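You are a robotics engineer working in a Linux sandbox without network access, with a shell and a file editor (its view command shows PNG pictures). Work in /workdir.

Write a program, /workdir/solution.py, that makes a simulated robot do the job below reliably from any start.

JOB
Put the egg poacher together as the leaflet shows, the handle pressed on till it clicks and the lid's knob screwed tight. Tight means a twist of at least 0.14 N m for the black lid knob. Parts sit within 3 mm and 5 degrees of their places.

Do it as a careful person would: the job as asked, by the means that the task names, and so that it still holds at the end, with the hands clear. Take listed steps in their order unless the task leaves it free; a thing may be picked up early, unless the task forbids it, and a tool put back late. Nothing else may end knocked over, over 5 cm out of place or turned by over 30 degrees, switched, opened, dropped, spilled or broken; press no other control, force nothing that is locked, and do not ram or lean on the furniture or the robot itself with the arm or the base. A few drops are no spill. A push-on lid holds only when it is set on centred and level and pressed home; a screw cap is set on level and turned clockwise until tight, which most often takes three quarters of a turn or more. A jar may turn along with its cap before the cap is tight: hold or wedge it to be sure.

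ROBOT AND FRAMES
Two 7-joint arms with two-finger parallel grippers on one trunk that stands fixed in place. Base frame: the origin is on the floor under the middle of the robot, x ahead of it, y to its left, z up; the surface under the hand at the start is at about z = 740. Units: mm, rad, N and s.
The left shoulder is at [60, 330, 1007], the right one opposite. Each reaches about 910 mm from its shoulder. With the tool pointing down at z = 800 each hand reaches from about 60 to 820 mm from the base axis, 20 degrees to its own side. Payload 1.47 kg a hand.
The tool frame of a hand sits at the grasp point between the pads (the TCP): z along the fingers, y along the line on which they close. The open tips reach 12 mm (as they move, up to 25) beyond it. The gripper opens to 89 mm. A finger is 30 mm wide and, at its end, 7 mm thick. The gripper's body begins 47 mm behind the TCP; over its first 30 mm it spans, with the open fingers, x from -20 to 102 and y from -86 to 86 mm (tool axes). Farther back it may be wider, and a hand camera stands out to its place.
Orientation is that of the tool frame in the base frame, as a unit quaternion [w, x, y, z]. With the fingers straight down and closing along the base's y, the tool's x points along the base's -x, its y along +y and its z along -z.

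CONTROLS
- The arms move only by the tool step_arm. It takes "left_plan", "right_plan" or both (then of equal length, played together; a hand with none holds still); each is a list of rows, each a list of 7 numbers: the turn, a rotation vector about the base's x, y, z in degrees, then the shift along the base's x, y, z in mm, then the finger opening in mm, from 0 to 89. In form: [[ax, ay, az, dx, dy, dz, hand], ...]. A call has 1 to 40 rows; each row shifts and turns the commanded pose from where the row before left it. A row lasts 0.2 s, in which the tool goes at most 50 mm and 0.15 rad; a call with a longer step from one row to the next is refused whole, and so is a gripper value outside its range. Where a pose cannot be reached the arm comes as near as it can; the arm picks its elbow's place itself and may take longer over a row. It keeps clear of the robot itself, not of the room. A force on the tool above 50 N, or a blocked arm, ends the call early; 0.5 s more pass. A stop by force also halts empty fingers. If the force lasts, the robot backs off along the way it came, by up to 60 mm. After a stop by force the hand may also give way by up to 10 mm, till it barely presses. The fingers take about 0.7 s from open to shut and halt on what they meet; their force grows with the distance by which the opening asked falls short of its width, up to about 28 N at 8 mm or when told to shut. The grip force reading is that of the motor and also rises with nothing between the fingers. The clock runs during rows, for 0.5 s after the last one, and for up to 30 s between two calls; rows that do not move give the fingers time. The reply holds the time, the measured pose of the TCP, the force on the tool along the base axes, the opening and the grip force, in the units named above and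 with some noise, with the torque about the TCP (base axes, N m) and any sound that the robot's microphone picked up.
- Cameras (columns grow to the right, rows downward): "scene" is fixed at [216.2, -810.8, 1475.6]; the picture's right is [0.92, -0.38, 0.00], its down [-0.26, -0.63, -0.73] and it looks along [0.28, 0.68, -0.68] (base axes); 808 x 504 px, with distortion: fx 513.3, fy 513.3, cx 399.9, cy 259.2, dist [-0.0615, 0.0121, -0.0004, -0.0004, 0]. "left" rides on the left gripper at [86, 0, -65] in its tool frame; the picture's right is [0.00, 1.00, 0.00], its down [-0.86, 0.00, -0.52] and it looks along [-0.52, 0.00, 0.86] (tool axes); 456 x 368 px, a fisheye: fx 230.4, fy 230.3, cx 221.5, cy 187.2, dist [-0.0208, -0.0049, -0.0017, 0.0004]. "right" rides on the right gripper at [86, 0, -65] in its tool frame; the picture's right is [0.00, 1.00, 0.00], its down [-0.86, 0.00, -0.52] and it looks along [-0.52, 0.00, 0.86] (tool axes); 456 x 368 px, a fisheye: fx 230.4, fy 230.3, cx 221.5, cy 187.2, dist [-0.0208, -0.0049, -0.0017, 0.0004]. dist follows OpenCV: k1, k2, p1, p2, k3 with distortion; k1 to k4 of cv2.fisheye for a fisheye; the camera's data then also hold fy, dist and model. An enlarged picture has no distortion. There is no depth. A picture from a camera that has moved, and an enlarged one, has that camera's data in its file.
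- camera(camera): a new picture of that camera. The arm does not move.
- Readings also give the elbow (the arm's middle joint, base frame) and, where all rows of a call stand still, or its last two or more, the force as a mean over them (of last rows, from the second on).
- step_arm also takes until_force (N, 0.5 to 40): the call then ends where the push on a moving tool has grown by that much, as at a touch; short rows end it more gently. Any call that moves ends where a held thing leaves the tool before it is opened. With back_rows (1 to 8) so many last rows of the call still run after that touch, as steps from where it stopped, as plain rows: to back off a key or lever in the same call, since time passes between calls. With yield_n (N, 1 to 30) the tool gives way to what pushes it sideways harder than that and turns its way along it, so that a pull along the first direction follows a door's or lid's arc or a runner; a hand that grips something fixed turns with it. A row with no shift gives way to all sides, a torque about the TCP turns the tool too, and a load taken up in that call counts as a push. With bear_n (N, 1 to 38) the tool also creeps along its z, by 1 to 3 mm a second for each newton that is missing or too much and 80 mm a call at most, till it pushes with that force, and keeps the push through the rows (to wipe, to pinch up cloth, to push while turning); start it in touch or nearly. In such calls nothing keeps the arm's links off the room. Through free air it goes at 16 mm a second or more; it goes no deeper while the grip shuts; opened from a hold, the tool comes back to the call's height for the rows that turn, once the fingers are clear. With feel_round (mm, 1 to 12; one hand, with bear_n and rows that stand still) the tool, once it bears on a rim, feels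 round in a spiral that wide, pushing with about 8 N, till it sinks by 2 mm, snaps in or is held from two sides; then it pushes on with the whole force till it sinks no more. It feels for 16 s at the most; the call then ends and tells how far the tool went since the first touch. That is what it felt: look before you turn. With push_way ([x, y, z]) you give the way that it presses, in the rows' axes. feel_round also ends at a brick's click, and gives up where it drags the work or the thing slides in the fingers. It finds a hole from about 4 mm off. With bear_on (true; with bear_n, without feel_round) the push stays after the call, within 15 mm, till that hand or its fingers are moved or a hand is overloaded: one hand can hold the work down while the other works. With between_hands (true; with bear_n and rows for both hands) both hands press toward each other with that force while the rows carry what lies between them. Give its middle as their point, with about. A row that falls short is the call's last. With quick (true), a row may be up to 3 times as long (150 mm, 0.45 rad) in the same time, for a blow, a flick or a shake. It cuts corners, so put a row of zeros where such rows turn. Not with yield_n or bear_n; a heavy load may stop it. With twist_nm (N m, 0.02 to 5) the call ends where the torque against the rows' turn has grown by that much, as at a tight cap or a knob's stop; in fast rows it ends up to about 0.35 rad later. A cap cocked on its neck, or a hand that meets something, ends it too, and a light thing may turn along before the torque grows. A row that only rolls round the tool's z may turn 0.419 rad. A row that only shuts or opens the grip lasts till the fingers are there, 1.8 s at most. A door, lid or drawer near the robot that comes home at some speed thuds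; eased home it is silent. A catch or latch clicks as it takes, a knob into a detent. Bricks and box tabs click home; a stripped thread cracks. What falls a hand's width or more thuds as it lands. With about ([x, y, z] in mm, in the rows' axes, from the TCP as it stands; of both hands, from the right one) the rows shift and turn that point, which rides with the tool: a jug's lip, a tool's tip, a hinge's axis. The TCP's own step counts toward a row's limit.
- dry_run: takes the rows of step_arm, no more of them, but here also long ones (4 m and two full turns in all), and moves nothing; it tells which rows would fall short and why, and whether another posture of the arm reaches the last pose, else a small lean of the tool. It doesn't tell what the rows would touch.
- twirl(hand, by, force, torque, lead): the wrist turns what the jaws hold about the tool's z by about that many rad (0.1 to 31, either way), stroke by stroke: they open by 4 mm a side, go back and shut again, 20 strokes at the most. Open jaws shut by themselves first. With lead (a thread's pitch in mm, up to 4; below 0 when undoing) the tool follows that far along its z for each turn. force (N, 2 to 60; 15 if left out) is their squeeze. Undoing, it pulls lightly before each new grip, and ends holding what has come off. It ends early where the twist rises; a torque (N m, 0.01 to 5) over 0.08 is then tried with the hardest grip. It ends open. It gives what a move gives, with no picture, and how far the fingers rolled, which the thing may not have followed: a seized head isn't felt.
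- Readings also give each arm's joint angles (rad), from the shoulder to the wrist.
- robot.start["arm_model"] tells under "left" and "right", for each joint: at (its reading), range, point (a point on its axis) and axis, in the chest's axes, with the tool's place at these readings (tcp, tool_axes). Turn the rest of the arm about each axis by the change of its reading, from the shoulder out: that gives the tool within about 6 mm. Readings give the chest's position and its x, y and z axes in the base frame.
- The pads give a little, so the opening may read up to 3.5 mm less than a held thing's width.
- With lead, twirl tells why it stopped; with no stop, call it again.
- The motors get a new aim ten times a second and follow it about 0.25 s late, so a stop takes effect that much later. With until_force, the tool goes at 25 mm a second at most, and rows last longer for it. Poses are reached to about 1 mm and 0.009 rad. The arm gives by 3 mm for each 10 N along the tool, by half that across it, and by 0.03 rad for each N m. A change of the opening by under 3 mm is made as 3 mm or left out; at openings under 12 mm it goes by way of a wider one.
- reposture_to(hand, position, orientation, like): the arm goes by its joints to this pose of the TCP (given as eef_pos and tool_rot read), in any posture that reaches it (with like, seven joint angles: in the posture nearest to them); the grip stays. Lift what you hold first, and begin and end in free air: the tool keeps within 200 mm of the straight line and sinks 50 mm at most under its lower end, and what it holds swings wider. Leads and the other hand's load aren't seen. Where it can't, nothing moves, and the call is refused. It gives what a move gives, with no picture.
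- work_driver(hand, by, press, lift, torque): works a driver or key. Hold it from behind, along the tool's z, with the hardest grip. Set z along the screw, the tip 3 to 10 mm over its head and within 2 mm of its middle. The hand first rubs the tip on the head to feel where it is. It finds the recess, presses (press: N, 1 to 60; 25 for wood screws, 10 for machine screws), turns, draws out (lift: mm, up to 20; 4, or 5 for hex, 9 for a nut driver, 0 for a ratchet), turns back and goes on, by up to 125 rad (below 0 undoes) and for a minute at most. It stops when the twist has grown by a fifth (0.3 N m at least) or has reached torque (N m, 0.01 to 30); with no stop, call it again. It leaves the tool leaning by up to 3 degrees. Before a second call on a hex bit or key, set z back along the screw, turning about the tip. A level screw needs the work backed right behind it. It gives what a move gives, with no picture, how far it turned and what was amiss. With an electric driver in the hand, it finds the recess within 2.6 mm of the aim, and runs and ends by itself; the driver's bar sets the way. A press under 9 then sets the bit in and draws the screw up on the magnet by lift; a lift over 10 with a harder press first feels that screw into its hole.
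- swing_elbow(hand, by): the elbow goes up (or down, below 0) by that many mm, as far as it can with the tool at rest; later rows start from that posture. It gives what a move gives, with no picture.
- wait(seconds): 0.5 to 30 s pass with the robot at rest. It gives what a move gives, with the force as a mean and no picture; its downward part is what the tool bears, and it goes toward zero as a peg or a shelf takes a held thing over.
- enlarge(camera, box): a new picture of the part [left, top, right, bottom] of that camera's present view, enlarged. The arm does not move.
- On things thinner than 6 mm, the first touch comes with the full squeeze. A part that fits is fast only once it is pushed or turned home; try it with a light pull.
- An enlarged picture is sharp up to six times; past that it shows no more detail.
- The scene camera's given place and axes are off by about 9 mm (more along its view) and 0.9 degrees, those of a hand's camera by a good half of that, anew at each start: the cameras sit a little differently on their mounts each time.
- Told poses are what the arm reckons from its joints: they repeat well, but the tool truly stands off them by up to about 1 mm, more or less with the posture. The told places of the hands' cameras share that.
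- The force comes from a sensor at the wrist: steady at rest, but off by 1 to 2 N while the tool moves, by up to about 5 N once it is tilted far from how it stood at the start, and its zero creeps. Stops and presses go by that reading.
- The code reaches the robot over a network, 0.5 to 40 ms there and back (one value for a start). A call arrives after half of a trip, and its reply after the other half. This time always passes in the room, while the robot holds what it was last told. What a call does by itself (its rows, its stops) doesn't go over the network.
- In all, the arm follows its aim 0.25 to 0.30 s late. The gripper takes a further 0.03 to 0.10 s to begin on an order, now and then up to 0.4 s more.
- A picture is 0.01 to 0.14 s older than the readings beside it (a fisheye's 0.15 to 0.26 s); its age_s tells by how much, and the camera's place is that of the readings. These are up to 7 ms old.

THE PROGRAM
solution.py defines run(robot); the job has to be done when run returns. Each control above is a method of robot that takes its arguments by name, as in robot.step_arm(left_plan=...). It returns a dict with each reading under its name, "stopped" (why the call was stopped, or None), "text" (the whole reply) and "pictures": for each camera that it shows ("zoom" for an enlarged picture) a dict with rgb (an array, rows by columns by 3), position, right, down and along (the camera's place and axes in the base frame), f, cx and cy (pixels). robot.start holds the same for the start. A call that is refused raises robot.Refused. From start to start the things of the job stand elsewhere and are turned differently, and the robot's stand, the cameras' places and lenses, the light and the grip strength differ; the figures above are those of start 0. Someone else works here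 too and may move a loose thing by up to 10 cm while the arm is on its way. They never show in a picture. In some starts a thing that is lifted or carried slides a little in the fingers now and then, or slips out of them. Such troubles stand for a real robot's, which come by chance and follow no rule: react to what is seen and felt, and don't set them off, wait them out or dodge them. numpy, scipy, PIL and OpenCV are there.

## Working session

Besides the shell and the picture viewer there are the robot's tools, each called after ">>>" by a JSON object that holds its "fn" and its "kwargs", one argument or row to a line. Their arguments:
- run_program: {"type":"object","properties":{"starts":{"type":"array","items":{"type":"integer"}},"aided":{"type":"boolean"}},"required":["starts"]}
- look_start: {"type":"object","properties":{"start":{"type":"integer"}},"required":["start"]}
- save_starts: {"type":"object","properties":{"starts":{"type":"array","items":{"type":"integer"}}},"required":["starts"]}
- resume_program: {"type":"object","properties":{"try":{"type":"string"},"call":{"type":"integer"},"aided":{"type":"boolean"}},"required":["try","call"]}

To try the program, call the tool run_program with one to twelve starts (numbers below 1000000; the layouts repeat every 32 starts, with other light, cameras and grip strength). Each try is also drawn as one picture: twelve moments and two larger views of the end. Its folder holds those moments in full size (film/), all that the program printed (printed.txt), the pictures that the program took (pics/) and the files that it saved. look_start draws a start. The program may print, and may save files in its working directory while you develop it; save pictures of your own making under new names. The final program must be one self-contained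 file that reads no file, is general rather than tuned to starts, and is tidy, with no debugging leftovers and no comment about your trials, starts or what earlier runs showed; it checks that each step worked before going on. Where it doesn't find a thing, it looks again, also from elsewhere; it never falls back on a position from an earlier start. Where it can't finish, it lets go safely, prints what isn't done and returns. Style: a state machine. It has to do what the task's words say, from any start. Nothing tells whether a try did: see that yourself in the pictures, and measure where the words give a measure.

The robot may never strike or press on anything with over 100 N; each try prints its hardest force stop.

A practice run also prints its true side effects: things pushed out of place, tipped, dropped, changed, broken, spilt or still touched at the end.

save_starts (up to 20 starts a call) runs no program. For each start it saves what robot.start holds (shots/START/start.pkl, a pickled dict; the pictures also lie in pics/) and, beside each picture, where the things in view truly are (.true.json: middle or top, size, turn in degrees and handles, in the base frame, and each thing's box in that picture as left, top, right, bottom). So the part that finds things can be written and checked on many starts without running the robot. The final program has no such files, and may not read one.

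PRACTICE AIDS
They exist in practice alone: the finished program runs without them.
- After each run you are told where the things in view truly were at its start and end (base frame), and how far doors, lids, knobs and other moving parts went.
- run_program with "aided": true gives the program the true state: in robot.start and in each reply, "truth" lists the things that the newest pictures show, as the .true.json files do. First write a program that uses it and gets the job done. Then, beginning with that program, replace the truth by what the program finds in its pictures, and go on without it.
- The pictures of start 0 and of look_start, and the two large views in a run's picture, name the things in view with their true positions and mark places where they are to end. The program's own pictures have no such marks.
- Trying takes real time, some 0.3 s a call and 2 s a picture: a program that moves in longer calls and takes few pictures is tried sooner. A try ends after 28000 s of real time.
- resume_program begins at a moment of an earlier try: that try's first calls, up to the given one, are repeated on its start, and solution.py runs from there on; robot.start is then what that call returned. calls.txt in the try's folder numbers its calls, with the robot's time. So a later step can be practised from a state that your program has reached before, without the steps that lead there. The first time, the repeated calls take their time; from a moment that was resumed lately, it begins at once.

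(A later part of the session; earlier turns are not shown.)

```bash
cd /workdir; cat src/f_eyes.py src/g_plan.py
```

```text
# --------------------------------------------------------------------------------- seeing

FAIR_FIT, GOOD_FIT, CLEAR_FIT = 0.45, 0.55, 0.68      # shares of an outline that must be matched
SLIDES = (      # ranges in the tool frame: a part sinks, swings about the pads or spins between them
    (1, 0, 11, 0, 0, 0), (1.5, 0, 1, 0, 14, 0), (1.5, 0, 1, 0, 0, 14))


def over_pan(kind):
    """A part's solids as they show over the pan, where only the lid's rim has green behind it."""
    return LID.solids[:1] if kind is LID else on_any_ground(kind.solids)


def accept(part, fit, least=FAIR_FIT):
    part.doubtful = fit.quality < least
    if part.doubtful:
        raise Trouble(f"the {part.kind.name} is not where it was expected")
    part.pose = fit.pose


def fit_cup(view, pose, reach):
    pose = fit_standing([view], CUP.solids[:-1], pose, reach).pose
    return fit_standing([view], CUP.solids, find_tab(view, pose), 0, 3)


class Eyes:
    """Finds and measures things with the hands' cameras.

    Each arm has small errors of its own, so the hand that will act is the one that measures.
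    """

    def __init__(self, scene, hands, motion):
        self.scene, self.hands, self.motion = scene, hands, motion
        self.wide_views = []
        self.surveys = 0

    # The whole table.

    def survey(self):
        """Looks over the table with both hands, from other places each time."""
        dx, dy, dz = ((0, 0, 0), (-50, 30, -40), (20, -40, -30))[self.surveys % 3]
        self.surveys += 1
        self.wide_views = []
        for hand in self.hands:
            for x, y, z, twist in ((540, 330, 1080, -90), (620, 380, 1040, 0),
                                   (620, 100, 1040, 0), (510, 210, 1080, 75)):
                self.motion.travel(hand, hand.within_reach(hand.join(
                    [x + dx, (y + dy) * hand.side, z + dz, 0, 0, 0, twist * hand.side])))
                self.wide_views.append(hand.look())
        self.map_table()

    def map_table(self):
        scene, table = self.scene, TableMap(self.wide_views)
        scene.corners = table.corners
        leaflet = table.find_leaflet()
        if leaflet is not None:
            scene.leaflet = leaflet
        pose = table.find(PAN)
        if pose is None:
            raise Trouble("the pan is not found")
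        scene.pan = Part(PAN, pose)
        for part in scene.assembly()[1:]:
            table.erase(part.points, 10)
        poses = [(kind, table.find(kind)) for kind in PARTS for _ in range(scene.missing(kind))]
        scene.loose = [Part(kind, pose) for kind, pose in poses if pose is not None]

    def search_pan(self, kind):
        """Looks in the pan for parts of a kind that are neither on the table nor known to be seated."""
        scene, hand = self.scene, self.nearest_hand(self.scene.pan)
        self.measure_pan(hand)
        for seat in scene.seats(kind)[:kind.count]:
            if scene.lost(kind):
                part = Part(kind, seat)
                with suppress(Trouble):
                    self.measure_seated(hand, part)
                    scene.loose.append(part)

    def search_astray(self, kind):
        """Guesses where a part is that lies on or against something."""
        scene, table = self.scene, TableMap(self.wide_views)
        table.find_leaflet()
        for part in scene.assembly() + scene.loose:
            if part.kind in BLACK or kind not in BLACK:
                table.erase(apply(part.pose, PAN_HULL) if part.kind is PAN else part.points)
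        pose = table.find_astray(kind)
        if pose is not None:
            scene.loose.append(Part(kind, pose, doubtful=True))

    def calibrate(self, hand):
        """Learns how the camera sits, by looking at one large part from all round."""
        def poses(part):
            for twist, spot in ((135, (10, -25, 170)), (45, (40, 40, 180)), (0, (100, 0, 250)),
                                (-45, (30, -40, 170)), (-135, (10, 25, 170))):
                facing = bearing(part.middle - hand.shoulder) + twist * hand.side
                above = (*part.pose[:2, 3], TABLE_Z + (50 if part.kind is PAN else 0))
                yield hand.within_reach(tool_pose(above, facing) @ pose_of(-np.array(spot)))

        def effort(part):
            distance = np.linalg.norm((part.middle - hand.shoulder)[:2])
            return abs(distance - 480) + (150 if part.kind is PAN else 0)

        part = min(self.scene.of(LID) + self.scene.of(RACK) + [self.scene.pan], key=effort)
        views = []
        for pose in poses(part):
            self.motion.travel(hand, pose)
            views.append(hand.look(part.points, 18))
        if calibrate(views, part.kind, part.pose) < 0.25:
            hand.camera.mount = np.eye(4)
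            raise Trouble(f"the {part.kind.name} is not where it was expected")
        hand.camera.calibrated = True

    # Single parts.

    def nearest_hand(self, part):
        return min(self.hands, key=lambda hand: np.linalg.norm(part.middle - hand.shoulder))

    def look_down_on(self, hand, part, margin, side=None):
        """A picture of the part from above, or aslant from a side, as nearly as the hand can manage."""
        middle, size = part.middle, np.ptp(part.points, axis=0).max() / 2 + margin
        aslant = 0 if side is None else 35
        options = []
        for facing, pitch, extra in product(range(0, 360, 30), (0, 15, 30), (0, 30, 70)):
            distance = min(60 + 1.5 * size, 260) + extra + aslant
            slant = max(pitch + aslant, np.degrees(np.arctan(size / distance)) - 12)
            ray = pose_of(turn=(0, -slant, 0))[:3, 2]
            tool = tool_pose(middle, facing, pitch) @ pose_of(-EYE_IN_TOOL - distance * ray)
            turn = abs(hand.twist(tool) - hand.twist(hand.pose))
            askew = (slant - pitch) * (part.kind is CUP) if side is None else abs(wrap(facing - side)) / 15
            options.append((hand.strain(tool) + turn / 150 + pitch / 30 + extra / 30 + askew, tool))
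        tool = cheapest(options, lambda tool: 0 if self.motion.room(hand, tool) > 20 else np.inf)[1]
        if tool is None:
            raise Trouble(f"the {hand.name} hand can't get over the {part.kind.name}")
        self.motion.travel(hand, tool)
        return self.past_pan(hand.look(part.points, margin), part)

    def past_pan(self, view, part):
        """The view without the pan, if that may hide some of a loose part on the table."""
        pan = self.scene.pan
        way = heading(bearing(part.middle - pan.pose[:3, 3]))
        if part in self.scene.loose and part.on_table and (view.eye - pan.pose[:3, 3])[:2] @ way < PAN_RADIUS:
            view.hide(apply(pan.pose, PAN_HULL), 4)
        return view

    def inspect(self, hand, part):
        """Measures a part that is known only roughly."""
        view = self.look_down_on(hand, part, 15)
        if part.kind is CUP:
            fit = fit_cup(view, part.pose, 15)
        else:
            poses = [part.pose]
            if part.kind is HANDLE:
                poses.append(part.pose @ upright(2 * HANDLE_MIDDLE, yaw=180))
            fit = best_fit(fit_standing([view], part.kind.solids, pose, 14, 6) for pose in poses)
        if part.kind is HANDLE and find_slot([view], fit.pose)[2, 2] < 0:
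            part.doubtful = True
            raise Trouble("the handle lies on its back")
        accept(part, fit, FAIR_FIT if part.kind in (RACK, HANDLE) else CLEAR_FIT)

    def inspect_doubtful(self, hand, part):
        """Finds out from all sides whether a part stands, leans or has fallen over."""
        front = bearing(part.middle - hand.shoulder)
        views = [self.look_down_on(hand, part, 35, side) for side in (front - 120, front, None, front + 120)]
        part.kind, part.pose = part.kind.original or part.kind, part.pose @ part.kind.rest
        if part.kind in BLACK:
            accept(part, fit_tumbled(views, part.kind, part.pose), GOOD_FIT)
        else:
            guesses = [part.pose] + [part.pose @ leaning(part.kind, 10, way) for way in range(0, 360, 60)]
            accept(part, best_fit(fit_leaning(views, part.kind, pose) for pose in guesses), CLEAR_FIT)
        if part.kind is HANDLE:
            part.pose = find_slot(views, part.pose)
        part.kind, part.pose = resting(part.kind, part.pose)

    def look_past_load(self, hand, points=None, margin=0):
        view = hand.look(points, margin)
        if hand.load:
            view.hide(Part(hand.load.kind, hand.pose @ hand.held).points, 1.5)
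        return view

    def confirm(self, hand, part):
        """Measures the part again from just above it."""
        solids = part.kind.solids if part.on_table else over_pan(part.kind)
        turn = {CUP: 1, HANDLE: 3, RACK: 3}.get(part.kind, 0)
        view = self.past_pan(self.look_past_load(hand, part.points, 8), part)
        accept(part, fit_standing([view], solids, part.pose, 6, turn))

    def pan_solids(self):
        """What shows of the pan: its rim or the lid's, and its bracket or the handle on that."""
        rim, *handle = PAN.solids
        for part in self.scene.seated:
            if part.kind is HANDLE:
                handle = [solid.moved(part.pose, 0) for solid in HANDLE.solids]
            if part.kind is LID:
                rim = replace(LID.solids[0].moved(part.pose, 1), opaque=True)
        return [rim, *handle]

    def measure_pan(self, hand):
        pan, solids = self.scene.pan, self.pan_solids()
        view = self.look_down_on(hand, Part(replace(PAN, solids=solids), pan.pose), 15)
        accept(pan, fit_standing([view], solids, pan.pose, 12, 4))

    def confirm_pan(self, hand):
        """Measures the pan again from just above it, if enough of it shows past the load."""
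        pan, view = self.scene.pan, self.look_past_load(hand)
        fit = likeliest(*(fit_standing([view], self.pan_solids(), pan.pose, reach, 0.3) for reach in (0, 5)))
        if fit.visible > 60:
            accept(pan, fit)

    def measure_lug(self, views):
        pan = self.scene.pan
        accept(pan, fit_standing(views, PAN.solids, pan.pose, 3, 0.5, upright(LUG_RADIUS, 0, LUG_TOP)))

    def measure_load(self, hand):
        """Finds how the part lies in the fingers. It has slid if that fits the picture clearly better."""
        part = hand.load
        part.pose = hand.pose @ hand.held
        view = hand.look(part.points, 12)
        solids = part.kind.solids if part.gap([self.scene.pan]) > -20 else over_pan(part.kind)
        pads = inverse(hand.held) @ pose_of((0, 0, 15))
        spin = {CUP: 1, RACK: 1, HANDLE: 0.2}.get(part.kind, 0)
        kept = fit_outline([view], solids, part.pose, (3, 0, 0, 0, 0, 0), (3, 1.5, 1, 0.5, 2, 1.5 * spin), pads)
        slid = [fit_outline([view], solids, part.pose, ranges, (1, 1.5, 0.7 * ranges[2], 3, 8, 8 * spin), pads)
                for ranges in SLIDES if spin == 1 or not ranges[5]]
        accept(part, likeliest(kept, *slid), 0.35)
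        hand.held = inverse(hand.pose) @ part.pose

    def measure_seated(self, hand, part):
        """Measures a part that lies in or on the pan."""
        view = self.look_down_on(hand, part, 15)
        if part.kind is CUP:
            accept(part, fit_cup(view, part.pose, 5))
        elif part.kind is RACK:
            accept(self.scene.pan, fit_standing([view], self.pan_solids(), self.scene.pan.pose, 5, 1))
            accept(part, fit_standing([view], over_pan(RACK)[1:], part.pose, 5, 45))
        elif part.kind is LID:
            accept(part, fit_standing([view], over_pan(LID), part.pose, 12), CLEAR_FIT)
        else:
            accept(part, fit_standing([view], part.kind.solids, part.pose, 5), CLEAR_FIT)


# ------------------------------------------------------------------------------- planning

def cheapest(options, extra):
    """The best of (cost, option) pairs, where extra(option) adds a cost that is slow to find."""
    best = np.inf, None
    for cost, option in sorted(options, key=lambda pair: pair[0]):
        if cost >= best[0]:
            break
        best = min(best, (cost + extra(option), option), key=lambda pair: pair[0])
    return best


def gap_between(points, others):
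    return np.linalg.norm(points[:, None] - others, axis=2).min()


@dataclass(eq=False)
class Grip:
    """A way to hold a part."""
    hand: Hand
    kind: Kind
    facing: float
    pitch: float
    along: float = 0    # from the part's origin, the way it faces
    skew: float = 0     # by which the closing fingers turn the part

    def __post_init__(self):
        kind, (c, s) = self.kind, heading(self.pitch)
        past = kind.grip_z - kind.tip_z
        height = max(kind.grip_z, kind.floor_z + past * c + 15 * abs(s))
        spot = self.along * heading(self.facing)
        self.tool = (tool_pose((*spot, height), self.facing, self.pitch)
                     @ pose_of((0, 0, past - fingertip(kind.width))))
        self.turn = upright(*spot, yaw=self.skew) @ upright(*-spot)
        self.opening = min(89, round(kind.opening + 0.9 * abs(self.skew)))

    def taking(self, pose):
        """The tool's pose for taking a part at this pose."""
        return pose @ self.turn @ self.tool


class Planner:
    """Chooses hands, grips and places that the arms reach with ease and that leave room."""

    def __init__(self, scene, hands):
        self.scene, self.hands = scene, hands

    def strain(self, hand, tool):
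        return (hand.strain(tool) + hand.strain(shifted(tool, z=45))) / 2

    def crowding(self, tool, opening, obstacles):
        points = gripper_points(opening)
        placed = apply(tool, points)
        room = min(self.scene.clearance(placed, obstacles), placed[points[:, 2] < -30, 2].min() - TABLE_Z - 10)
        return max(0, 14 - room) / 2 if room > 2 else np.inf

    def taking_costs(self, part, grips):
        options = []
        for grip in grips:
            tool = grip.taking(part.pose)
            cost = self.strain(grip.hand, tool)
            if cost < np.inf and apply(tool, gripper_points(part.kind.width))[:, 2].min() > TABLE_Z - 1:
                cost += self.crowding(tool, grip.opening, self.scene.obstacles(part))
                cost += 6 * sum(apart(tool, failed)[0] < 15 and abs(tool[:, 1] @ failed[:, 1]) > 0.9
                                for failed in self.scene.failed_grips)
                turn = abs(grip.hand.twist(tool) - grip.hand.twist(grip.hand.pose))
                cost += abs(grip.pitch) / 10 + abs(grip.skew) / 4 + 10 * abs(tool[2, 1]) + turn / 400
                options.append((cost, grip))
        return [(cost, grip) for cost, grip in options if cost < np.inf]

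    def direct(self, part):
        """The cost, and the grip and seat, for taking a part to the pan in one go."""
        kind = part.kind
        facings = (0, 180) if kind in (CUP, HANDLE) else range(0, 360, 20)
        grips = [Grip(hand, kind, facing, pitch)
                 for hand, facing, pitch in product(self.hands, facings, kind.pitches)]
        options = []
        for (cost, grip), seat in product(self.taking_costs(part, grips), self.scene.seats(kind)):
            hand, tool = grip.hand, seat @ grip.tool
            turn = abs(hand.twist(tool) - hand.twist(grip.taking(part.pose)))
            tab_hard_to_see = kind is CUP and grip.facing == 0
            cost += self.strain(hand, tool) + abs(grip.pitch) / 8 + turn / 400 + tab_hard_to_see
            options.append((cost, (grip, seat)))
        return cheapest(options, lambda way: self.crowding(
            way[1] @ way[0].tool, way[0].opening, self.scene.others(part)))

    def free_places(self, part, tipped):
        """Poses on the bare table for the part, those that suit both arms first."""
        scene = self.scene
        others = scene.others(part) + scene.assembly() + [scene.handle_room()]
        spots = sorted(product(range(310, 700, 30), range(-480, 481, 30)),
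                       key=lambda spot: np.hypot(spot[0] - 440, 0.6 * spot[1]))
        centred = shifted(tipped, x=-apply(tipped, part.kind.middle)[0])
        for spot in spots:
            trials = [Part(part.kind, upright(*spot, TABLE_Z, yaw) @ centred) for yaw in range(0, 360, 30)]
            poses = [trial.pose for trial in trials if trial.gap(others) > 30
                     and scene.inside_table(trial.points).min() > 25 and scene.clearance(trial.points) > 25]
            if poses:
                yield poses

    def easiest_grips(self, part, holds):
        grips = [Grip(hand, part.kind, *hold) for hold in holds for hand in self.hands]
        return sorted(self.taking_costs(part, grips), key=lambda pair: pair[0])[:8]

    def relay(self, part):
        """The cost, and the grip and place, for moving a part to where it is easy to take."""
        kind = part.kind
        pitches = [pitch for pitch in (0, 10, -10, 20, -20, 30, 40, 50) if kind is not LID or pitch <= 20]
        if HANDLE in (kind, kind.original) and kind is not ON_HEAD:
            holds = [(facing, pitch, along * heading(facing)[0], skew) for facing, pitch, along, skew
                     in product((0, 180), pitches, (0, 45, 90, 135), (0, 15, -15, 30, -30))]
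        elif kind.tipping:
            holds = [(facing, pitch, 7 * np.sign(pitch), skew) for facing, pitch, skew
                     in product((0, 180), pitches, range(-45, 46, 15))]
        else:
            holds = product(range(0, 360, 15), pitches)
        return self.best_place(part, self.easiest_grips(part, holds))

    def righting_grips(self, part):
        return self.easiest_grips(part, [(180 * (pitch < 0), pitch, 7 * np.sign(pitch), skew)
                                         for pitch, skew in product(part.kind.pitches, (0, 15, -15))])

    def righting(self, part):
        """The grip and place for tipping up a part that has fallen over, or None."""
        return self.best_place(part, self.righting_grips(part), leaning(part.kind, part.kind.tipping, 0))[1]

    def next_cost(self, part, pose):
        """How hard the part will be to take again once it is put down at this pose."""
        was = part.kind, part.pose
        part.kind, part.pose = resting(part.kind, pose)
        if not part.lies_flat:
            cost = 0
        elif part.kind.tipping:
            cost = min([cost - 4 for cost, _ in self.righting_grips(part)], default=np.inf)
        else:
            cost = self.direct(part)[0]
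        part.kind, part.pose = was
        return np.clip(cost - 3, 0, 50)

    def best_place(self, part, takes, tipped=np.eye(4)):
        """The cost, and the grip and place, for setting a part down with one of these grips."""
        obstacles = self.scene.others(part) + self.scene.assembly()

        def afterwards(way):
            grip, pose = way
            cost = self.crowding(pose @ grip.tool, grip.opening, obstacles)
            return cost + self.next_cost(part, pose) if cost < np.inf else cost

        best = np.inf, None
        for rank, poses in zip(range(40), self.free_places(part, tipped)):
            if not takes or best[0] < takes[0][0] + 0.5 + rank / 10:
                break
            options = [(cost + self.strain(grip.hand, pose @ grip.tool)
                        + abs(grip.hand.twist(pose @ grip.tool)) / 400, (grip, pose))
                       for cost, grip in takes for pose in poses]
            options = sorted([option for option in options if option[0] < best[0]], key=lambda pair: pair[0])
            best = min(best, cheapest(options[:4], afterwards), key=lambda pair: pair[0])
        return best

    def escape(self, part):
        """The shortest level shift that takes the part from under what overhangs it."""
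        scene = self.scene
        if part.lies_flat:
            for distance in range(0, 130, 5):
                trials = [Part(part.kind, shifted(part.pose, *distance * heading(way)))
                          for way in range(0, 360, 20)]
                best = max(trials, key=lambda trial: min(trial.gap(scene.assembly()),
                                                         trial.gap(scene.others(part)) + 6))
                if best.gap(scene.assembly()) > 4:
                    return best.pose[:3, 3] - part.pose[:3, 3]
        return np.zeros(3)

    def press_poses(self):
        """Two hands with their poses: one holds the pan down, one presses on the handle's head."""
        pan = self.scene.pan.pose

        def options(hand, spots):
            for (rank, spot), facing, pitch in product(enumerate(spots), range(0, 360, 30), (0, 12, -12)):
                tool = (tool_pose(apply(pan, spot), yaw_of(pan) + facing, pitch)
                        @ pose_of((15 * np.sign(pitch), 0, -fingertip(0))))
                cost = self.strain(hand, tool) + abs(pitch) / 5 + abs(hand.twist(tool)) / 300 + 0.7 * bool(rank)
                if cost < np.inf:
                    yield cost + self.crowding(tool, 0, self.scene.loose), hand, tool

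        def nearness(pair):
            grippers = gap_between(*(apply(tool, gripper_points(0)[::2]) for _, tool in pair))
            arms = gap_between(*(np.linspace(hand.shoulder, hand.shoulder + hand.to_wrist(tool), 30)[:, :2]
                                 for hand, tool in pair))
            if grippers < 40 or arms < 90:
                return np.inf
            return max(0, 110 - grippers) / 10 + max(0, 160 - arms) / 10

        floor = [(-55, 0, PAN_FLOOR), (-35, 40, PAN_FLOOR), (-35, -40, PAN_FLOOR)]
        head = [(LUG_RADIUS, 0, BRACKET_TOP + HANDLE_TOP)]
        pairs = [(hold[0] + press[0], (hold[1:], press[1:]))
                 for holder, presser in (self.hands, self.hands[::-1])
                 for hold, press in product(options(holder, floor), options(presser, head))]
        pair = cheapest(pairs, nearness)[1]
        if pair is None:
            raise Trouble("the hands can't both reach the pan")
        return pair
```

```bash
cd /workdir; cat src/h_job.py
```

```text
# ------------------------------------------------------------------------------- handling

EASY = 7        # a plan that costs more than this is replaced by a relay, if there is one


def search_pattern(step, rings):
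    """Offsets on a grid, from the middle outward."""
    grid = [np.array(cell) * step for cell in product(range(-rings, rings + 1), repeat=2)]
    return sorted((cell for cell in grid if np.hypot(*cell) < (rings + 0.3) * step), key=np.linalg.norm)


class Handling:
    """Takes parts, carries them and puts them down."""

    def __init__(self, scene, motion, eyes, planner):
        self.scene, self.motion, self.eyes, self.planner = scene, motion, eyes, planner

    def take(self, part, grip):
        hand, kind = grip.hand, part.kind
        hover = max(part.top + 14, LOWEST_TRAVEL) - part.pose[2, 3] - kind.tip_z
        hand.grip(grip.opening)
        self.motion.travel(hand, shifted(grip.taking(part.pose), z=hover))
        self.eyes.confirm(hand, part)
        tool = grip.taking(part.pose)
        hand.move(shifted(tool, z=hover))
        blocked = hand.lower(tool) and hand.pose[2, 3] > tool[2, 3] + 2
        if not blocked:
            hand.grip(kind.width - 6)
        if blocked or not hand.holds(kind.width):
            self.scene.failed_grips.append(tool)
            part.doubtful = True
            raise Trouble(f"the fingers did not get hold of the {kind.name}")
        hand.load, hand.held = part, inverse(hand.pose) @ part.pose @ grip.turn
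        hand.held[1, 3] = inverse(grip.tool)[1, 3]
        escape = self.planner.escape(part)
        if escape.any():
            hand.rise(2)
            if hand.follow(hand.path([shifted(hand.pose, *escape)], 4), until_force=5):
                raise Trouble(f"the {kind.name} is stuck")
        hand.move(hand.within_reach(shifted(hand.pose, z=max(30, LOWEST_TRAVEL - part.pose[2, 3]))), speed=15)
        if not kind.tipping:
            self.eyes.measure_load(hand)

    def carry(self, hand, goal, height):
        """Brings the load over its goal."""
        self.motion.travel(hand, hand.within_reach(shifted(goal, z=height) @ inverse(hand.held)))

    def lower_load(self, hand, goal):
        """Lowers the load by touch. Gives the height over its goal at which it came to rest."""
        tool = goal @ inverse(hand.held)
        hand.move(shifted(tool, z=hand.pose[2, 3] - tool[2, 3]))
        if not hand.lower(tool, beyond=8):
            raise Trouble(f"there is nothing under the {hand.load.kind.name}")
        return (hand.pose @ hand.held)[2, 3] - goal[2, 3]

    def let_go(self, hand, pose):
        part = hand.load
        hand.rise(0.5)
        hand.grip(min(84, part.kind.opening))
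        hand.load, part.pose = None, pose
        hand.rise(max(15, part.top + 15 - hand.lowest()))

    def set_down(self, hand, place):
        self.carry(hand, place, LOWEST_TRAVEL - TABLE_Z)
        with suppress(Trouble):
            self.eyes.measure_load(hand)
        if self.lower_load(hand, place) > 15:
            raise Trouble(f"something is under the {hand.load.kind.name}")
        self.let_go(hand, place)

    def relay(self, part, way):
        grip, place = way
        self.take(part, grip)
        self.set_down(grip.hand, place)

    def empty(self, hand):
        """Frees the hand after a step has gone wrong. What it still holds goes on the table."""
        part = hand.load
        if part:
            hand.rise(20)
        if part and hand.holds(part.kind.width):
            grip = Grip(hand, part.kind, 0, 0)
            grip.tool = inverse(hand.held)
            way = self.planner.best_place(part, [(0, grip)])[1]
            if way is None:
                raise Trouble(f"there is no free place for the {part.kind.name}")
            self.set_down(hand, way[1])
        hand.load = None
        hand.grip(min(89, round(hand.opening) + 15))

    def fetch(self, part):
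        """Takes a part for seating, after a relay if need be. Gives the hand and the seat in the pan's frame."""
        planner, eyes = self.planner, self.eyes
        if part.on_table:
            eyes.inspect(eyes.nearest_hand(part), part)
        cost, way = planner.direct(part)
        if cost > EASY:
            relay_cost, relay = planner.relay(part)
            if relay_cost < cost:
                self.relay(part, relay)
                eyes.inspect(relay[0].hand, part)
                cost, way = planner.direct(part)
        if way is None:
            raise Trouble(f"the {part.kind.name} is out of reach")
        grip, seat = way
        in_pan = inverse(self.scene.pan.pose) @ seat
        if part.on_table:
            eyes.measure_pan(grip.hand)
        self.take(part, grip)
        return grip.hand, in_pan

    def lay_in(self, part):
        """Lays the rack, a cup or the lid in the pan. A cup drops the last bit, once the fingers touch the rack."""
        pan = self.scene.pan
        hand, in_pan = self.fetch(part)
        for _ in range(3):
            self.carry(hand, pan.pose @ in_pan, PAN_RIM + 18 - in_pan[2, 3])
            self.eyes.measure_load(hand)
            self.eyes.confirm_pan(hand)
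            height = self.lower_load(hand, pan.pose @ in_pan)
            on_rack = hand.lowest() < pan.pose[2, 3] + RACK_SEAT + 5
            if height < 3 or part.kind is CUP and (height < 8 or on_rack):
                return self.let_go(hand, pan.pose @ in_pan)
        raise Trouble(f"the {part.kind.name} does not come to rest at its place")

    def level_cup(self, cup, seat):
        """Presses down the high side of a cup that hangs askew in its hole."""
        way = bearing(-cup.pose[:2, 2])
        spot = seat[:3, 3] + (*24 * heading(way), CUP_FLANGE)
        hand, tool = min(((hand, tool_pose(spot, way + turn) @ pose_of((0, 0, -fingertip(0))))
                          for hand, turn in product(self.motion.hands, (0, 180))),
                         key=lambda option: option[0].strain(option[1]))
        hand.grip(0)
        self.motion.travel(hand, shifted(tool, z=55))
        hand.lower(tool, beyond=2, force=8)
        hand.rise(55)
        hand.grip(CUP.opening)
        cup.pose = upright(*seat[:3, 3], yaw_of(cup.pose))

    def turn_cup(self, cup, angle):
        """Turns a cup in its hole, with the fingertips pressed lightly on its flange."""
        angle = np.clip(1.2 * angle, -40, 40)

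        def turned(tool, by):
            return cup.pose @ upright(yaw=by) @ inverse(cup.pose) @ tool

        options = []
        for hand, facing, pitch in product(self.motion.hands, (0, 180), CUP.pitches):
            touch = tool_pose((0, 0, CUP_FLANGE + abs(pitch) / 4), facing, pitch) @ pose_of((0, 0, -fingertip(60)))
            strain = hand.strain(cup.pose @ touch) + hand.strain(turned(cup.pose @ touch, angle))
            options.append((strain + abs(pitch) / 2, hand, touch))
        cost, hand, touch = min(options, key=lambda option: option[0])
        if cost == np.inf:
            raise Trouble("the cup is out of reach")
        hand.grip(60)
        self.motion.travel(hand, shifted(cup.pose @ touch, z=35))
        self.eyes.confirm(hand, cup)
        tool = cup.pose @ touch
        hand.move(shifted(tool, z=35))
        if not hand.lower(tool, beyond=4) or hand.pose[2, 3] > tool[2, 3] + 5:
            raise Trouble("the fingers did not get down on the cup's flange")
        hand.follow([turned(shifted(hand.pose, z=-1.2), by) for by in np.linspace(0, angle, 7)])
        hand.rise(35)

    def slip_over(self, hand, goal, peg, step):
        """Feels for the spot at which the load sinks over a peg that stands this high above its goal."""
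        for offset in search_pattern(step, 3):
            tool = goal @ upright(*offset) @ inverse(hand.held)
            hand.settle(shifted(tool, z=peg + 3))
            hand.lower(tool, beyond=3, force=3)
            if (hand.pose @ hand.held)[2, 3] < goal[2, 3] + peg - 4:
                return
            hand.rise(3)
        raise Trouble(f"the {hand.load.kind.name} does not go on")

    def stroke(self, hand, spot, angle, step, push):
        """Grips the knob and turns it clockwise. Gives the angle turned, and whether it got tight."""
        start = hand.join([*spot, 0, 0, 0, angle / 2])
        hand.move(shifted(hand.pose, z=spot[2] - hand.pose[2, 3]), start)
        hand.settle(start)
        hand.grip(0)
        if not hand.holds(KNOB.width):
            raise Trouble("the fingers did not get hold of the knob")
        tight = hand.play([[0, 0, -step, 0, 0, 0]] * (angle // step), bear_n=push, twist_nm=TIGHT)
        turned = angle / 2 - hand.twist(hand.pose)
        hand.grip(52)
        return turned, tight


# ------------------------------------------------------------------------------------ job

TIGHT = 0.24            # N m
LEAST_TURN = 720        # a knob that stops sooner is cocked on its stud
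NEARLY_HOME = 850
RUNNING_IN, TIGHTENING = (300, 12, 6), (120, 5, 14)     # turn of a stroke, turn of a row, push
MOST_STEPS, MOST_REPEATS = 150, 5


class State(Enum):
    SURVEY = auto()
    CALIBRATE = auto()
    STAND_UP = auto()
    MAKE_ROOM = auto()
    HOOK_HANDLE = auto()
    PRESS_HANDLE = auto()
    SEAT_RACK = auto()
    SEAT_CUP = auto()
    SEAT_LID = auto()
    CHECK_SEAT = auto()
    SET_KNOB = auto()
    SCREW_KNOB = auto()
    RECOVER = auto()
    DONE = auto()


class Job:
    """The state machine. Each state does one step, checks it and names the next state."""

    def __init__(self, robot):
        readings = dict(robot.start)
        self.failures = (Trouble, robot.Refused)
        self.hands = [Hand(robot, name, readings) for name in ("left", "right")]
        self.scene = Scene()
        self.motion = Motion(self.scene, self.hands)
        self.planner = Planner(self.scene, self.hands)
        self.eyes = Eyes(self.scene, self.hands, self.motion)
        self.handling = Handling(self.scene, self.motion, self.eyes, self.planner)
        self.knob_turn = 0
        self.knob_tight = False

    def run(self):
        state, troubles = State.SURVEY, Counter()
        for _ in range(MOST_STEPS):
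            try:
                state = getattr(self, state.name.lower())()
            except self.failures as trouble:
                print(f"{state.name}: {trouble}")
                troubles[state, str(trouble)] += 1
                state = State.RECOVER
            if state is State.DONE or max(troubles.values(), default=0) > MOST_REPEATS:
                break
        self.withdraw()
        undone = [words for _, words in self.still_to_do()]
        print("Not done: " + "; ".join(undone) if undone else "The egg poacher is put together.")

    def still_to_do(self):
        missing = self.scene.missing
        clicked = not missing(HANDLE) and any(hand.heard_snap for hand in self.hands)
        return [(state, words) for state, words, due in (
            (State.HOOK_HANDLE, "the handle is not on its lug", missing(HANDLE)),
            (State.PRESS_HANDLE, "the handle has not clicked", not clicked),
            (State.SEAT_RACK, "the rack is not in", missing(RACK)),
            (State.SEAT_CUP, f"{missing(CUP)} of the cups are not in", missing(CUP)),
            (State.SEAT_LID, "the lid is not on", missing(LID)),
            (State.SET_KNOB, "the knob is not on", missing(KNOB)),
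            (State.SCREW_KNOB, "the knob is not tight", not self.knob_tight)) if due]

    def next_step(self):
        if not all(hand.camera.calibrated for hand in self.hands):
            return State.CALIBRATE
        if self.scene.doubtful():
            return State.STAND_UP
        if self.scene.missing(HANDLE) and self.in_the_way():
            return State.MAKE_ROOM
        if self.scene.unchecked():
            return State.CHECK_SEAT
        return next((state for state, _ in self.still_to_do()), State.DONE)

    def in_the_way(self):
        """The parts that would lie under the handle once it is on."""
        return [part for part in self.scene.loose
                if part.kind is not HANDLE and part.gap([self.scene.handle_room()]) < 10]

    def choose(self, kind):
        parts = self.scene.of(kind)
        if not parts:
            raise Trouble(f"no {kind.name} is found")
        return min(parts, key=lambda part: part.middle[0])

    # The states.

    def survey(self):
        self.eyes.survey()
        kind = {State.HOOK_HANDLE: HANDLE, State.SEAT_RACK: RACK, State.SEAT_CUP: CUP,
                State.SEAT_LID: LID, State.SET_KNOB: KNOB}.get(self.next_step())
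        if kind and self.scene.lost(kind):
            self.eyes.search_pan(kind)
        if kind and self.scene.lost(kind):
            self.eyes.search_astray(kind)
        return self.next_step()

    def calibrate(self):
        for hand in self.hands[::-1]:
            if not hand.camera.calibrated:
                self.eyes.calibrate(hand)
        self.eyes.map_table()
        return self.next_step()

    def stand_up(self):
        """Looks well at a doubtful part. If it leans or has fallen over, sets it upright on the table."""
        part = self.scene.doubtful()[0]
        try:
            self.eyes.inspect_doubtful(self.eyes.nearest_hand(part), part)
        finally:
            part.doubtful = False
        if part.lies_flat:
            part.pose = upright(*part.pose[:2, 3], max(TABLE_Z, part.pose[2, 3]), yaw_of(part.pose))
        if part.lies_flat and not part.kind.tipping:
            return self.next_step()
        if part.kind is CUP and not self.scene.missing(RACK):
            seat = self.scene.nearest_seat(part)
            if np.linalg.norm(apply(part.pose, (0, 0, CUP_FLANGE)) - apply(seat, (0, 0, CUP_FLANGE))) < 22:
                self.handling.level_cup(part, seat)
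                return State.CHECK_SEAT
        way = part.lies_flat and self.planner.righting(part) or self.planner.relay(part)[1]
        if way is None:
            raise Trouble(f"the {part.kind.name} has tumbled out of reach")
        self.handling.relay(part, way)
        part.kind, part.pose = resting(part.kind, part.pose)
        part.doubtful = part.kind.tipping and part.lies_flat
        return State.STAND_UP if part.doubtful else State.SURVEY

    def make_room(self):
        part = self.in_the_way()[0]
        self.eyes.inspect(self.eyes.nearest_hand(part), part)
        way = self.planner.relay(part)[1]
        if way is None:
            raise Trouble(f"the {part.kind.name} can't be moved out of the handle's way")
        self.handling.relay(part, way)
        return self.next_step()

    def hook_handle(self):
        handle, pan = self.choose(HANDLE), self.scene.pan
        hand, in_pan = self.handling.fetch(handle)
        views = []
        for side in (-50, 50):
            self.handling.carry(hand, pan.pose @ in_pan @ upright(y=side), 35)
            views.append(hand.look(apply(pan.pose, PAN.solids[1].points), 6))
        self.eyes.measure_lug(views)
        self.handling.carry(hand, pan.pose @ in_pan, 35)
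        self.eyes.measure_load(hand)
        self.handling.slip_over(hand, pan.pose @ in_pan, LUG_TOP - BRACKET_TOP, 0.5)
        self.handling.let_go(hand, pan.pose @ in_pan)
        self.scene.seat(handle)
        return self.next_step()

    def press_handle(self):
        """One hand holds the pan down by its floor while the other presses on the handle's head."""
        self.eyes.measure_pan(self.eyes.nearest_hand(self.scene.handle_room()))
        (holder, hold), (presser, press) = self.planner.press_poses()
        for hand in self.hands:
            hand.grip(0)
        self.motion.travel(holder, shifted(hold, z=PAN_RIM + 25))
        if not holder.lower(hold, beyond=5) or holder.pose[2, 3] > hold[2, 3] + 4:
            raise Trouble("the pan's floor is not where it was expected")
        holder.play([[0] * 6] * 4, bear_n=20, bear_on=True, push_way=[0, 0, -1])
        self.motion.cross(presser, shifted(press, z=25))
        if not presser.lower(press, beyond=4):
            raise Trouble("the handle is not on the lug")
        for push in (34, 38):
            if not presser.heard_snap:
                presser.play([[0] * 6] * 8, bear_n=push, push_way=[0, 0, -1])
        presser.rise(40)
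        self.motion.park(presser)
        holder.rise(PAN_RIM + 25)
        if not presser.heard_snap:
            raise Trouble("the handle did not click")
        return self.next_step()

    def seat_rack(self):
        self.handling.lay_in(self.choose(RACK))
        return State.CHECK_SEAT

    def seat_cup(self):
        self.handling.lay_in(self.choose(CUP))
        return State.CHECK_SEAT

    def seat_lid(self):
        self.handling.lay_in(self.choose(LID))
        return State.CHECK_SEAT

    def check_seat(self):
        """Looks at a part that lies in the pan. A cup is turned right; rack and lid are laid in anew."""
        part = self.scene.unchecked()[0]
        self.eyes.measure_seated(self.nearest_now(part), part)
        seat = self.scene.nearest_seat(part)
        distance, angle = apart(part.pose, seat)[0], wrap(yaw_of(seat) - yaw_of(part.pose))
        if part.kind is CUP and distance > 6:
            raise Trouble("the cup is not in its hole")
        if part.kind is CUP and abs(angle) > 2.5:
            self.handling.turn_cup(part, angle)
        elif part.kind is RACK and (distance > 1.8 or abs(angle) > 1.8) or part.kind is LID and distance > 4:
            self.handling.lay_in(part)
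        else:
            self.scene.seat(part)
        return self.next_step()

    def set_knob(self):
        knob = self.choose(KNOB)
        hand, in_pan = self.handling.fetch(knob)
        lid, seat = self.scene.mounted(LID), self.scene.pan.pose @ in_pan
        seat[:2, 3] = lid.pose[:2, 3]
        self.handling.carry(hand, seat, 30)
        self.eyes.measure_load(hand)
        self.eyes.confirm(hand, lid)
        seat[:2, 3] = lid.pose[:2, 3]
        self.handling.slip_over(hand, seat, STUD_TOP - LID_BOSS, 0.8)
        self.handling.let_go(hand, seat)
        self.scene.seat(knob)
        return self.next_step()

    def screw_knob(self):
        """Runs the knob in with a light push, then tightens it with a push that keeps the lid from turning."""
        knob, lid = self.scene.mounted(KNOB), self.scene.mounted(LID)
        hand = self.nearest_now(knob)
        height = (knob.pose @ Grip(hand, KNOB, 0, 0).tool)[2, 3] + 1
        hand.grip(KNOB.opening)
        self.motion.travel(hand, hand.join([*lid.pose[:2, 3], height + 35, 0, 0, 0, 90]))
        self.eyes.confirm(hand, lid)
        spot = np.array([*lid.pose[:2, 3], height])
        if hand.lower(hand.join([*spot, 0, 0, 0, 90])):
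            raise Trouble("the fingers met something beside the knob")
        stopped_before = False
        for _ in range(16):
            stroke = TIGHTENING if stopped_before or self.knob_turn > NEARLY_HOME else RUNNING_IN
            turned, stopped = self.handling.stroke(hand, spot, *stroke)
            self.knob_turn += turned
            stays_tight = stopped_before and stopped and turned < 45
            if stays_tight:
                break
            stopped_before = stopped
        hand.rise(40)
        if not stays_tight or self.knob_turn < LEAST_TURN:
            raise Trouble("the knob does not run home")
        self.knob_tight = True
        return self.next_step()

    def recover(self):
        for hand in self.hands:
            self.handling.empty(hand)
        return State.STAND_UP if self.scene.doubtful() else State.SURVEY

    def nearest_now(self, part):
        return min(self.hands, key=lambda hand: np.linalg.norm(hand.pose[:3, 3] - part.middle))

    def withdraw(self):
        """Leaves both hands empty and clear."""
        for hand in self.hands:
            with suppress(*self.failures):
                self.handling.empty(hand)
            if hand.load:
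                with suppress(*self.failures):
                    hand.lower(shifted(hand.pose, z=TABLE_Z - hand.pose[2, 3]))
                with suppress(*self.failures):
                    self.handling.let_go(hand, hand.pose @ hand.held)
        for hand in self.hands:
            with suppress(*self.failures):
                self.motion.park(hand)


def run(robot):
    Job(robot).run()
```

```bash
cd /workdir; cat dev/suffix.py; for f in dev/x_*.py; do echo "### $f"; cat $f; done; cat /tmp/mode.py /tmp/rep.py; cat dev/ed.py
```

```text
# ======================= development only: recorder =======================
import pickle as _pickle, traceback as _tb, time as _time, sys as _sys, builtins as _bi
np.set_printoptions(precision=2, suppress=True, linewidth=200)
_run = run
_NOTES = open('notes.txt', 'w'); _FITS = []
def _short(a):
    if isinstance(a, tuple) and a and isinstance(a[0], Grip):
        g, p = a; return f'{g.hand.name} f{g.facing} p{g.pitch} a{g.along} s{g.skew} -> {p[:2,3].round()} yaw {yaw_of(p):.0f}'
    return a
def note(*a): _bi.print(f'[{len(REC.log)-1}]', *map(_short, a), file=_NOTES, flush=True)
def print(*a): _bi.print(f'[{len(REC.log)-1}]', *a); note('!!', *a)
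_KEY = {'pan':'poaching pan','lid':'poacher lid','rack':'rack','handle':'handle','cup':'poaching cup','knob':'knob'}
def _truth_error(kind, pose):
    T = next((r['truth'] for _, _, r in REC.log[::-1] if r.get('pictures') and r.get('truth')), None)
    T = [t for t in T or [] if _KEY[kind.name] in t['name'] and not (kind is LID and 'knob' in t['name'])]
    if not T: return ''
    c = apply(pose, [{'pan':23.4,'handle':68.7}.get(kind.name,0),0,{'pan':32,'handle':9,'rack':16,'cup':21.6,'lid':26.7,'knob':14}[kind.name]])
    t = min(T, key=lambda t: np.linalg.norm(t['centre'] - c))
    return f"err {(c - t['centre']).round(1)}" + (f" yaw {wrap(yaw_of(pose) - t['yaw'], kind.symmetry):.1f}" if kind.symmetry else '') + (f" tilt {t['tilt']}/{tilt_of(pose):.0f}" if t['tilt'] or tilt_of(pose) > 1.5 else '')
_fit_outline = fit_outline
def fit_outline(views, solids, pose, *a, **k):
    fit = _fit_outline(views, solids, pose, *a, **k); fit.info = (views, solids, pose); return fit
_accept = accept
def accept(part, fit, *a):
    views, solids, pose = fit.info; who = _sys._getframe(1).f_code.co_name
    d = inverse(pose) @ fit.pose
    note(f'  fit#{len(_FITS)} {who} {part.kind.name} q {fit.quality:.2f} n {fit.visible} moved {d[:3,3].round(1)} {turn_between(np.eye(4), d).round(1)}', _truth_error(part.kind, fit.pose))
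    _FITS.append(dict(who=who, kind=part.kind.name, calls=[v.call for v in views], mount=views[0].camera.mount.copy(), solids=[vars(s) for s in solids], start=pose, pose=fit.pose, q=fit.quality))
    return _accept(part, fit, *a)
def _after(cls, name, f):
    g = getattr(cls, name)
    def h(self, *a, **k):
        r = g(self, *a, **k); f(self, r, *a, **k); return r
    setattr(cls, name, h)
def _from(name): return _sys._getframe(3).f_code.co_name == name
_after(Planner, 'direct', lambda s, r, p: _from('fetch') and note(f'{p.kind.name} direct {r[0]:.1f}', r[1]))
_after(Planner, 'relay', lambda s, r, p: note(f'{p.kind.name} relay {r[0]:.1f}', r[1]))
_after(Eyes, 'inspect_doubtful', lambda s, r, h, p: note('rests as', p.kind.name, ([p.kind.original] + FALLEN[p.kind.original]).index(p.kind) if p.kind.original else 0, p.pose[:3, 3].round(), round(tilt_of(p.pose)), getattr(find_slot, 'last', '')))
_after(Planner, 'righting', lambda s, r, p: note(f'{p.kind.name} righting', r))
_after(TableMap, 'find_astray', lambda s, r, k: note('astray', k.name, round(s.score, 2), None if r is None else (r[:3, 3].round(), round(tilt_of(r)), _truth_error(k, r))))
_after(Planner, 'press_poses', lambda s, r: note('press', [(h.name, round(h.twist(t)), round(tilt_of(t))) for h, t in r]))
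_after(Handling, 'lower_load', lambda s, r, h, g: note(f'put at {r:.1f}'))
_after(Hand, 'lower', lambda s, r, g, **k: (_from('slip_over') or _from('turn_cup') or _from('press_handle')) and note('touch', r, (s.pose[:3, 3] - g[:3, 3]).round(1)))
_after(Hand, 'play', lambda s, r, rows, **k: 'bear_n' in k and note('bear', k['bear_n'], r, 'F', s.read('contact_force'), 'T', s.read('ft_torque'), 'z', round(s.pose[2, 3] - TABLE_Z, 1), 'tw', round(s.twist(s.pose))))
_after(Scene, 'nearest_seat', lambda s, r, p: note(p.kind.name, 'off by', np.round(apart(p.pose, r), 1)))
_view = Hand.view
def _v(self, picture):
    v = _view(self, picture); v.call = len(REC.log) - 1; return v
Hand.view = _v
_calibrate = calibrate
def calibrate(views, kind, pose):
    r = _calibrate(views, kind, pose); m = views[0].camera.mount
    note('calibrated on', kind.name, round(r, 2), m[:3,3].round(2), turn_between(np.eye(4), m).round(2)); return r
_map = Eyes.map_table
def _m(self):
    table = _map(self); s = self.scene
    T = {t['name'] + str(np.round(t['centre'])): t for _, _, r in REC.log[-40:] if r.get('pictures') for t in r.get('truth') or []}
    note('tilted', [(t['name'], np.round(t['centre']).tolist(), t['tilt']) for t in T.values() if t.get('tilt', 0) > 3 and 'leaflet' not in t['name']])
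    note('map', s.corners.round().astype(int).tolist(), 'leaflet', None if s.leaflet is None else (s.leaflet[:2,3].round(), round(yaw_of(s.leaflet))), [(p.kind.name, *p.pose[:2,3].round().astype(int).tolist()) for p in [s.pan] + s.loose])
    return table
Eyes.map_table = _m
for _s in State:
    if hasattr(Job, _s.name.lower()):
        def _wrap(f, name):
            def g(self): note('==', name); return f(self)
            return g
        setattr(Job, _s.name.lower(), _wrap(getattr(Job, _s.name.lower()), _s.name))
class _Rec:
    def __init__(s, robot):
        s._r = robot; s.start = robot.start; s.Refused = robot.Refused; s.log = [('start', {}, s._strip(robot.start))]
    def _strip(s, reply):
        d = dict(reply)
        if d.get('pictures'):
            d['pictures'] = {k: {**v, 'rgb': cv2.imencode('.png', np.ascontiguousarray(v['rgb']))[1]} for k, v in d['pictures'].items()}
        return d
    def __getattr__(s, name):
        def call(**k):
            try: r = getattr(s._r, name)(**k)
            except s._r.Refused as e:
                s.log.append((name, k, {'refused': str(e)})); raise
            s.log.append((name, k, s._strip(r)))
            if r.get('stopped') and 'asked' not in r['stopped']: note('   stop', r['stopped'])
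            if r.get('heard'): note('   heard', r['heard'])
            for key in r:
                if ('reach' in key or 'short' in key) and name != 'swing_elbow': note('   ', key, r[key])
            return r
        return call
def run(robot):
    global REC
    REC = _Rec(robot); t0 = _time.process_time()
    try: _run(REC)
    except Exception: _tb.print_exc(limit=-3); _tb.print_exc(file=_NOTES)
    finally:
        print('end; cpu', round(_time.process_time() - t0)); _pickle.dump(REC.log, open('log.pkl', 'wb')); _pickle.dump(_FITS, open('fits.pkl', 'wb')); _NOTES.close()
### dev/x_drop.py

# development only: lets parts fall on the way, to practise the recovery
_DROPS = {'rack': 0, 'cup': 2, 'lid': 1, 'knob': 2}; _SALT = 2; _RNG = None
_carry = Handling.carry
def _c(self, hand, goal, height):
    global _RNG
    if _RNG is None: _RNG = np.random.default_rng(int(REC.start['pictures']['scene']['rgb'].sum()) + _SALT)
    kind = hand.load.kind
    if _DROPS.get(kind.name) and _sys._getframe(1).f_code.co_name != 'set_down':
        _DROPS[kind.name] -= 1
        for other in self.motion.hands:
            if other is not hand: self.motion.park(other)
        if kind.name in ('cup', 'knob'):
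            for _ in range(300):
                spot = hand.join([_RNG.uniform(430, 700), _RNG.uniform(150, 420) * hand.side, TABLE_Z + _RNG.uniform(110, 150), 0, 0, 0, _RNG.uniform(-120, 120)])
                tipped = spot @ pose_of(turn=(0, _RNG.uniform(45, 85), 0))
                trial = Part(kind, upright(*spot[:2, 3], TABLE_Z))
                if hand.strain(spot) < 1 and hand.strain(tipped) < 2 and self.motion.room(hand, tipped) > 40 and self.scene.from_walls(apply(tipped, [(0, 0, -400)]))[0] > 60 and trial.gap(self.scene.others(hand.load) + self.scene.assembly()) > 40: break
            self.motion.travel(hand, spot); hand.move(tipped)
            REC.step_arm(**{hand.name + '_plan': [[0, 0, 0, 0, 0, 0, 89.]]}); hand.asked_opening = 89
            hand.follow([hand.pose @ pose_of((0, 0, -30))]); hand.move(shifted(spot, z=20))
        else:
            end = hand.within_reach(shifted(goal, z=max(height, 80 - goal[2, 3] + TABLE_Z)) @ inverse(hand.held))
            start = shifted(hand.pose, z=max(0, end[2, 3] - hand.pose[2, 3]))
            way = end[:3, 3] - start[:3, 3]; far = np.linalg.norm(way)
            hand.move(start)
            k = int(_RNG.uniform(0.2, 0.8) * far / 30); row = [0, 0, 0, *map(float, way / far * 30)]
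            REC.step_arm(**{hand.name + '_plan': [row + [float(hand.asked_opening)]] * k + [row + [89.]] * 2}); hand.asked_opening = 89; hand.play([[0] * 6])
        raise Trouble(f'TEST DROP {kind.name} {_DROPS[kind.name]}')
    return _carry(self, hand, goal, height)
Handling.carry = _c
### dev/x_hdrop.py

# development only: lets parts fall on their way, to see how they land
_RNG = None
_carry = Handling.carry
def _c(self, hand, goal, height):
    global _RNG
    if _RNG is None: _RNG = np.random.default_rng(int(REC.start['pictures']['scene']['rgb'].sum()) + _SALT)
    kind = hand.load.kind
    if _LEFT.get(kind.name) and not kind.tipping and _RNG.uniform() < (0.7 if kind.name == 'cup' else 1) and 'stand_up' not in [f.name for f in _tb.extract_stack()]:
        _LEFT[kind.name] -= 1
        for other in self.motion.hands:
            if other is not hand: self.motion.park(other)
        rec = []
        hand.move = lambda *goals, **k: rec.extend(hand.path(goals, 35))
        try: _carry(self, hand, goal, height)
        finally: del hand.move
        k = int(_RNG.integers(3, max(4, min(globals().get("_FAR", 9), len(rec) - 1))))
        poses = [hand.pose, *rec[:k + 2]]; wide = float(min(89, kind.width + 34))
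        rows = [[*map(float, turn_between(a, b)), *map(float, b[:3, 3] - a[:3, 3]), float(hand.asked_opening) if i < k else wide] for i, (a, b) in enumerate(zip(poses, poses[1:]))]
        hand.call('step_arm', **{hand.name + '_plan': rows}); hand.asked_opening = wide; hand.play([[0] * 6])
        raise Trouble(f'TEST {kind.name} {_LEFT[kind.name]}')
    return _carry(self, hand, goal, height)
Handling.carry = _c
MOST_REPEATS = 2
### dev/x_hlate.py

# development only: lets the handle fall near the lug
_hl = Handling.carry; _HL = [None, 1]
def _c2(self, hand, goal, height):
    if _HL[0] is None: _HL[0] = np.random.default_rng(int(REC.start['pictures']['scene']['rgb'].sum()) + _SALT + 77)
    _hl(self, hand, goal, height)
    if hand.load.kind is HANDLE and _HL[1] and goal[2, 3] > TABLE_Z + 10 and _HL[0].uniform() < 0.5:
        _HL[1] -= 1
        hand.grip(40); hand.play([[0] * 6] * 3)
        raise Trouble('TEST late handle')
Handling.carry = _c2
### dev/x_late.py

# development only: lets parts fall just above their seats, to practise the recovery
_SALT = 1; _RNG = None; _DROPS = None; _SETS = [{'handle': 1}, {'rack': 1, 'cup': 2, 'lid': 1, 'knob': 1}]
def _maybe(hand, goal):
    global _RNG, _DROPS
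    if _RNG is None:
        _RNG = np.random.default_rng(int(REC.start['pictures']['scene']['rgb'].sum()) + _SALT); _DROPS = dict(_SETS[_MODE])
    kind = hand.load.kind
    if _DROPS.get(kind.name) and goal[2, 3] > TABLE_Z + 10:
        _DROPS[kind.name] -= 1
        h = _RNG.uniform(15, 35)
        hand.move(shifted(goal @ inverse(hand.held), z=h)); hand.grip(min(89, kind.width + 14)); hand.play([[0] * 6] * 3)
        raise Trouble(f'TEST DROP {kind.name} from {h:.0f}')
_ll, _so = Handling.lower_load, Handling.slip_over
def _a(self, hand, goal): _maybe(hand, goal); return _ll(self, hand, goal)
def _b(self, hand, goal, *a): _maybe(hand, goal); return _so(self, hand, goal, *a)
Handling.lower_load, Handling.slip_over = _a, _b
### dev/x_lean.py

def _run(robot):
    job = Job(robot); out = {}
    for hand in job.hands:
        for h in job.hands: h.move(h.home)
        for x, y, facing in product((350, 450, 550, 650, 750), (0, 150, 300), range(0, 360, 30)):
            at = lambda p, z=35: tool_pose((x, y * hand.side, TABLE_Z + z), facing * hand.side, p) @ pose_of((0, 0, -12))
            try:
                poses = hand.path([hand.within_reach(at(0, 150))], 45)
            except Exception as e:
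                continue
            poses = poses[1::2] + poses[-1:] if len(poses) > 28 else poses
            n = len(poses)
            poses = [hand.pose] + poses + [at(p, max(35, 150 - 3 * p)) for p in range(8, 81, 8)]
            rows = [[*map(float, turn_between(a, b)), *map(float, b[:3, 3] - a[:3, 3]), 89.] for a, b in zip(poses, poses[1:])]
            try: r = robot.dry_run(**{hand.name + '_plan': rows})
            except robot.Refused as e: r = {'text': 'refused ' + str(e)}
            out[hand.name, x, y, facing] = n, r['text']
    _pickle.dump(out, open('lean.pkl', 'wb'))
### dev/x_skip.py

# development only: leaves the handle out
_todo2 = Job.still_to_do
Job.still_to_do = lambda self: [t for t in _todo2(self) if t[0] not in (State.HOOK_HANDLE, State.PRESS_HANDLE)]
Job.in_the_way = lambda self: []
### dev/x_stop.py

# development only: ends after a given state
_todo = Job.still_to_do
Job.still_to_do = lambda self: [t for t in _todo(self) if t[0].value <= State[_LAST].value]
_SALT = 5; _LEFT = {'handle': 3}; _LAST = 'HOOK_HANDLE'; _MODE = 0
MOST_REPEATS = 2
def edit(path, *pairs):
    path='/workdir/'+path; s=open(path).read()
    for a,b in zip(pairs[::2],pairs[1::2]):
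        assert s.count(a)==1, (s.count(a), a)
        s=s.replace(a,b)
    open(path,'w').write(s)
def between(path, start, end, new):
    path='/workdir/'+path; s=open(path).read()
    assert s.count(start)==1, (s.count(start), start)
    i=s.index(start); j=s.index(end,i+1) if end else len(s)
    open(path,'w').write(s[:i]+new+s[j:])
```

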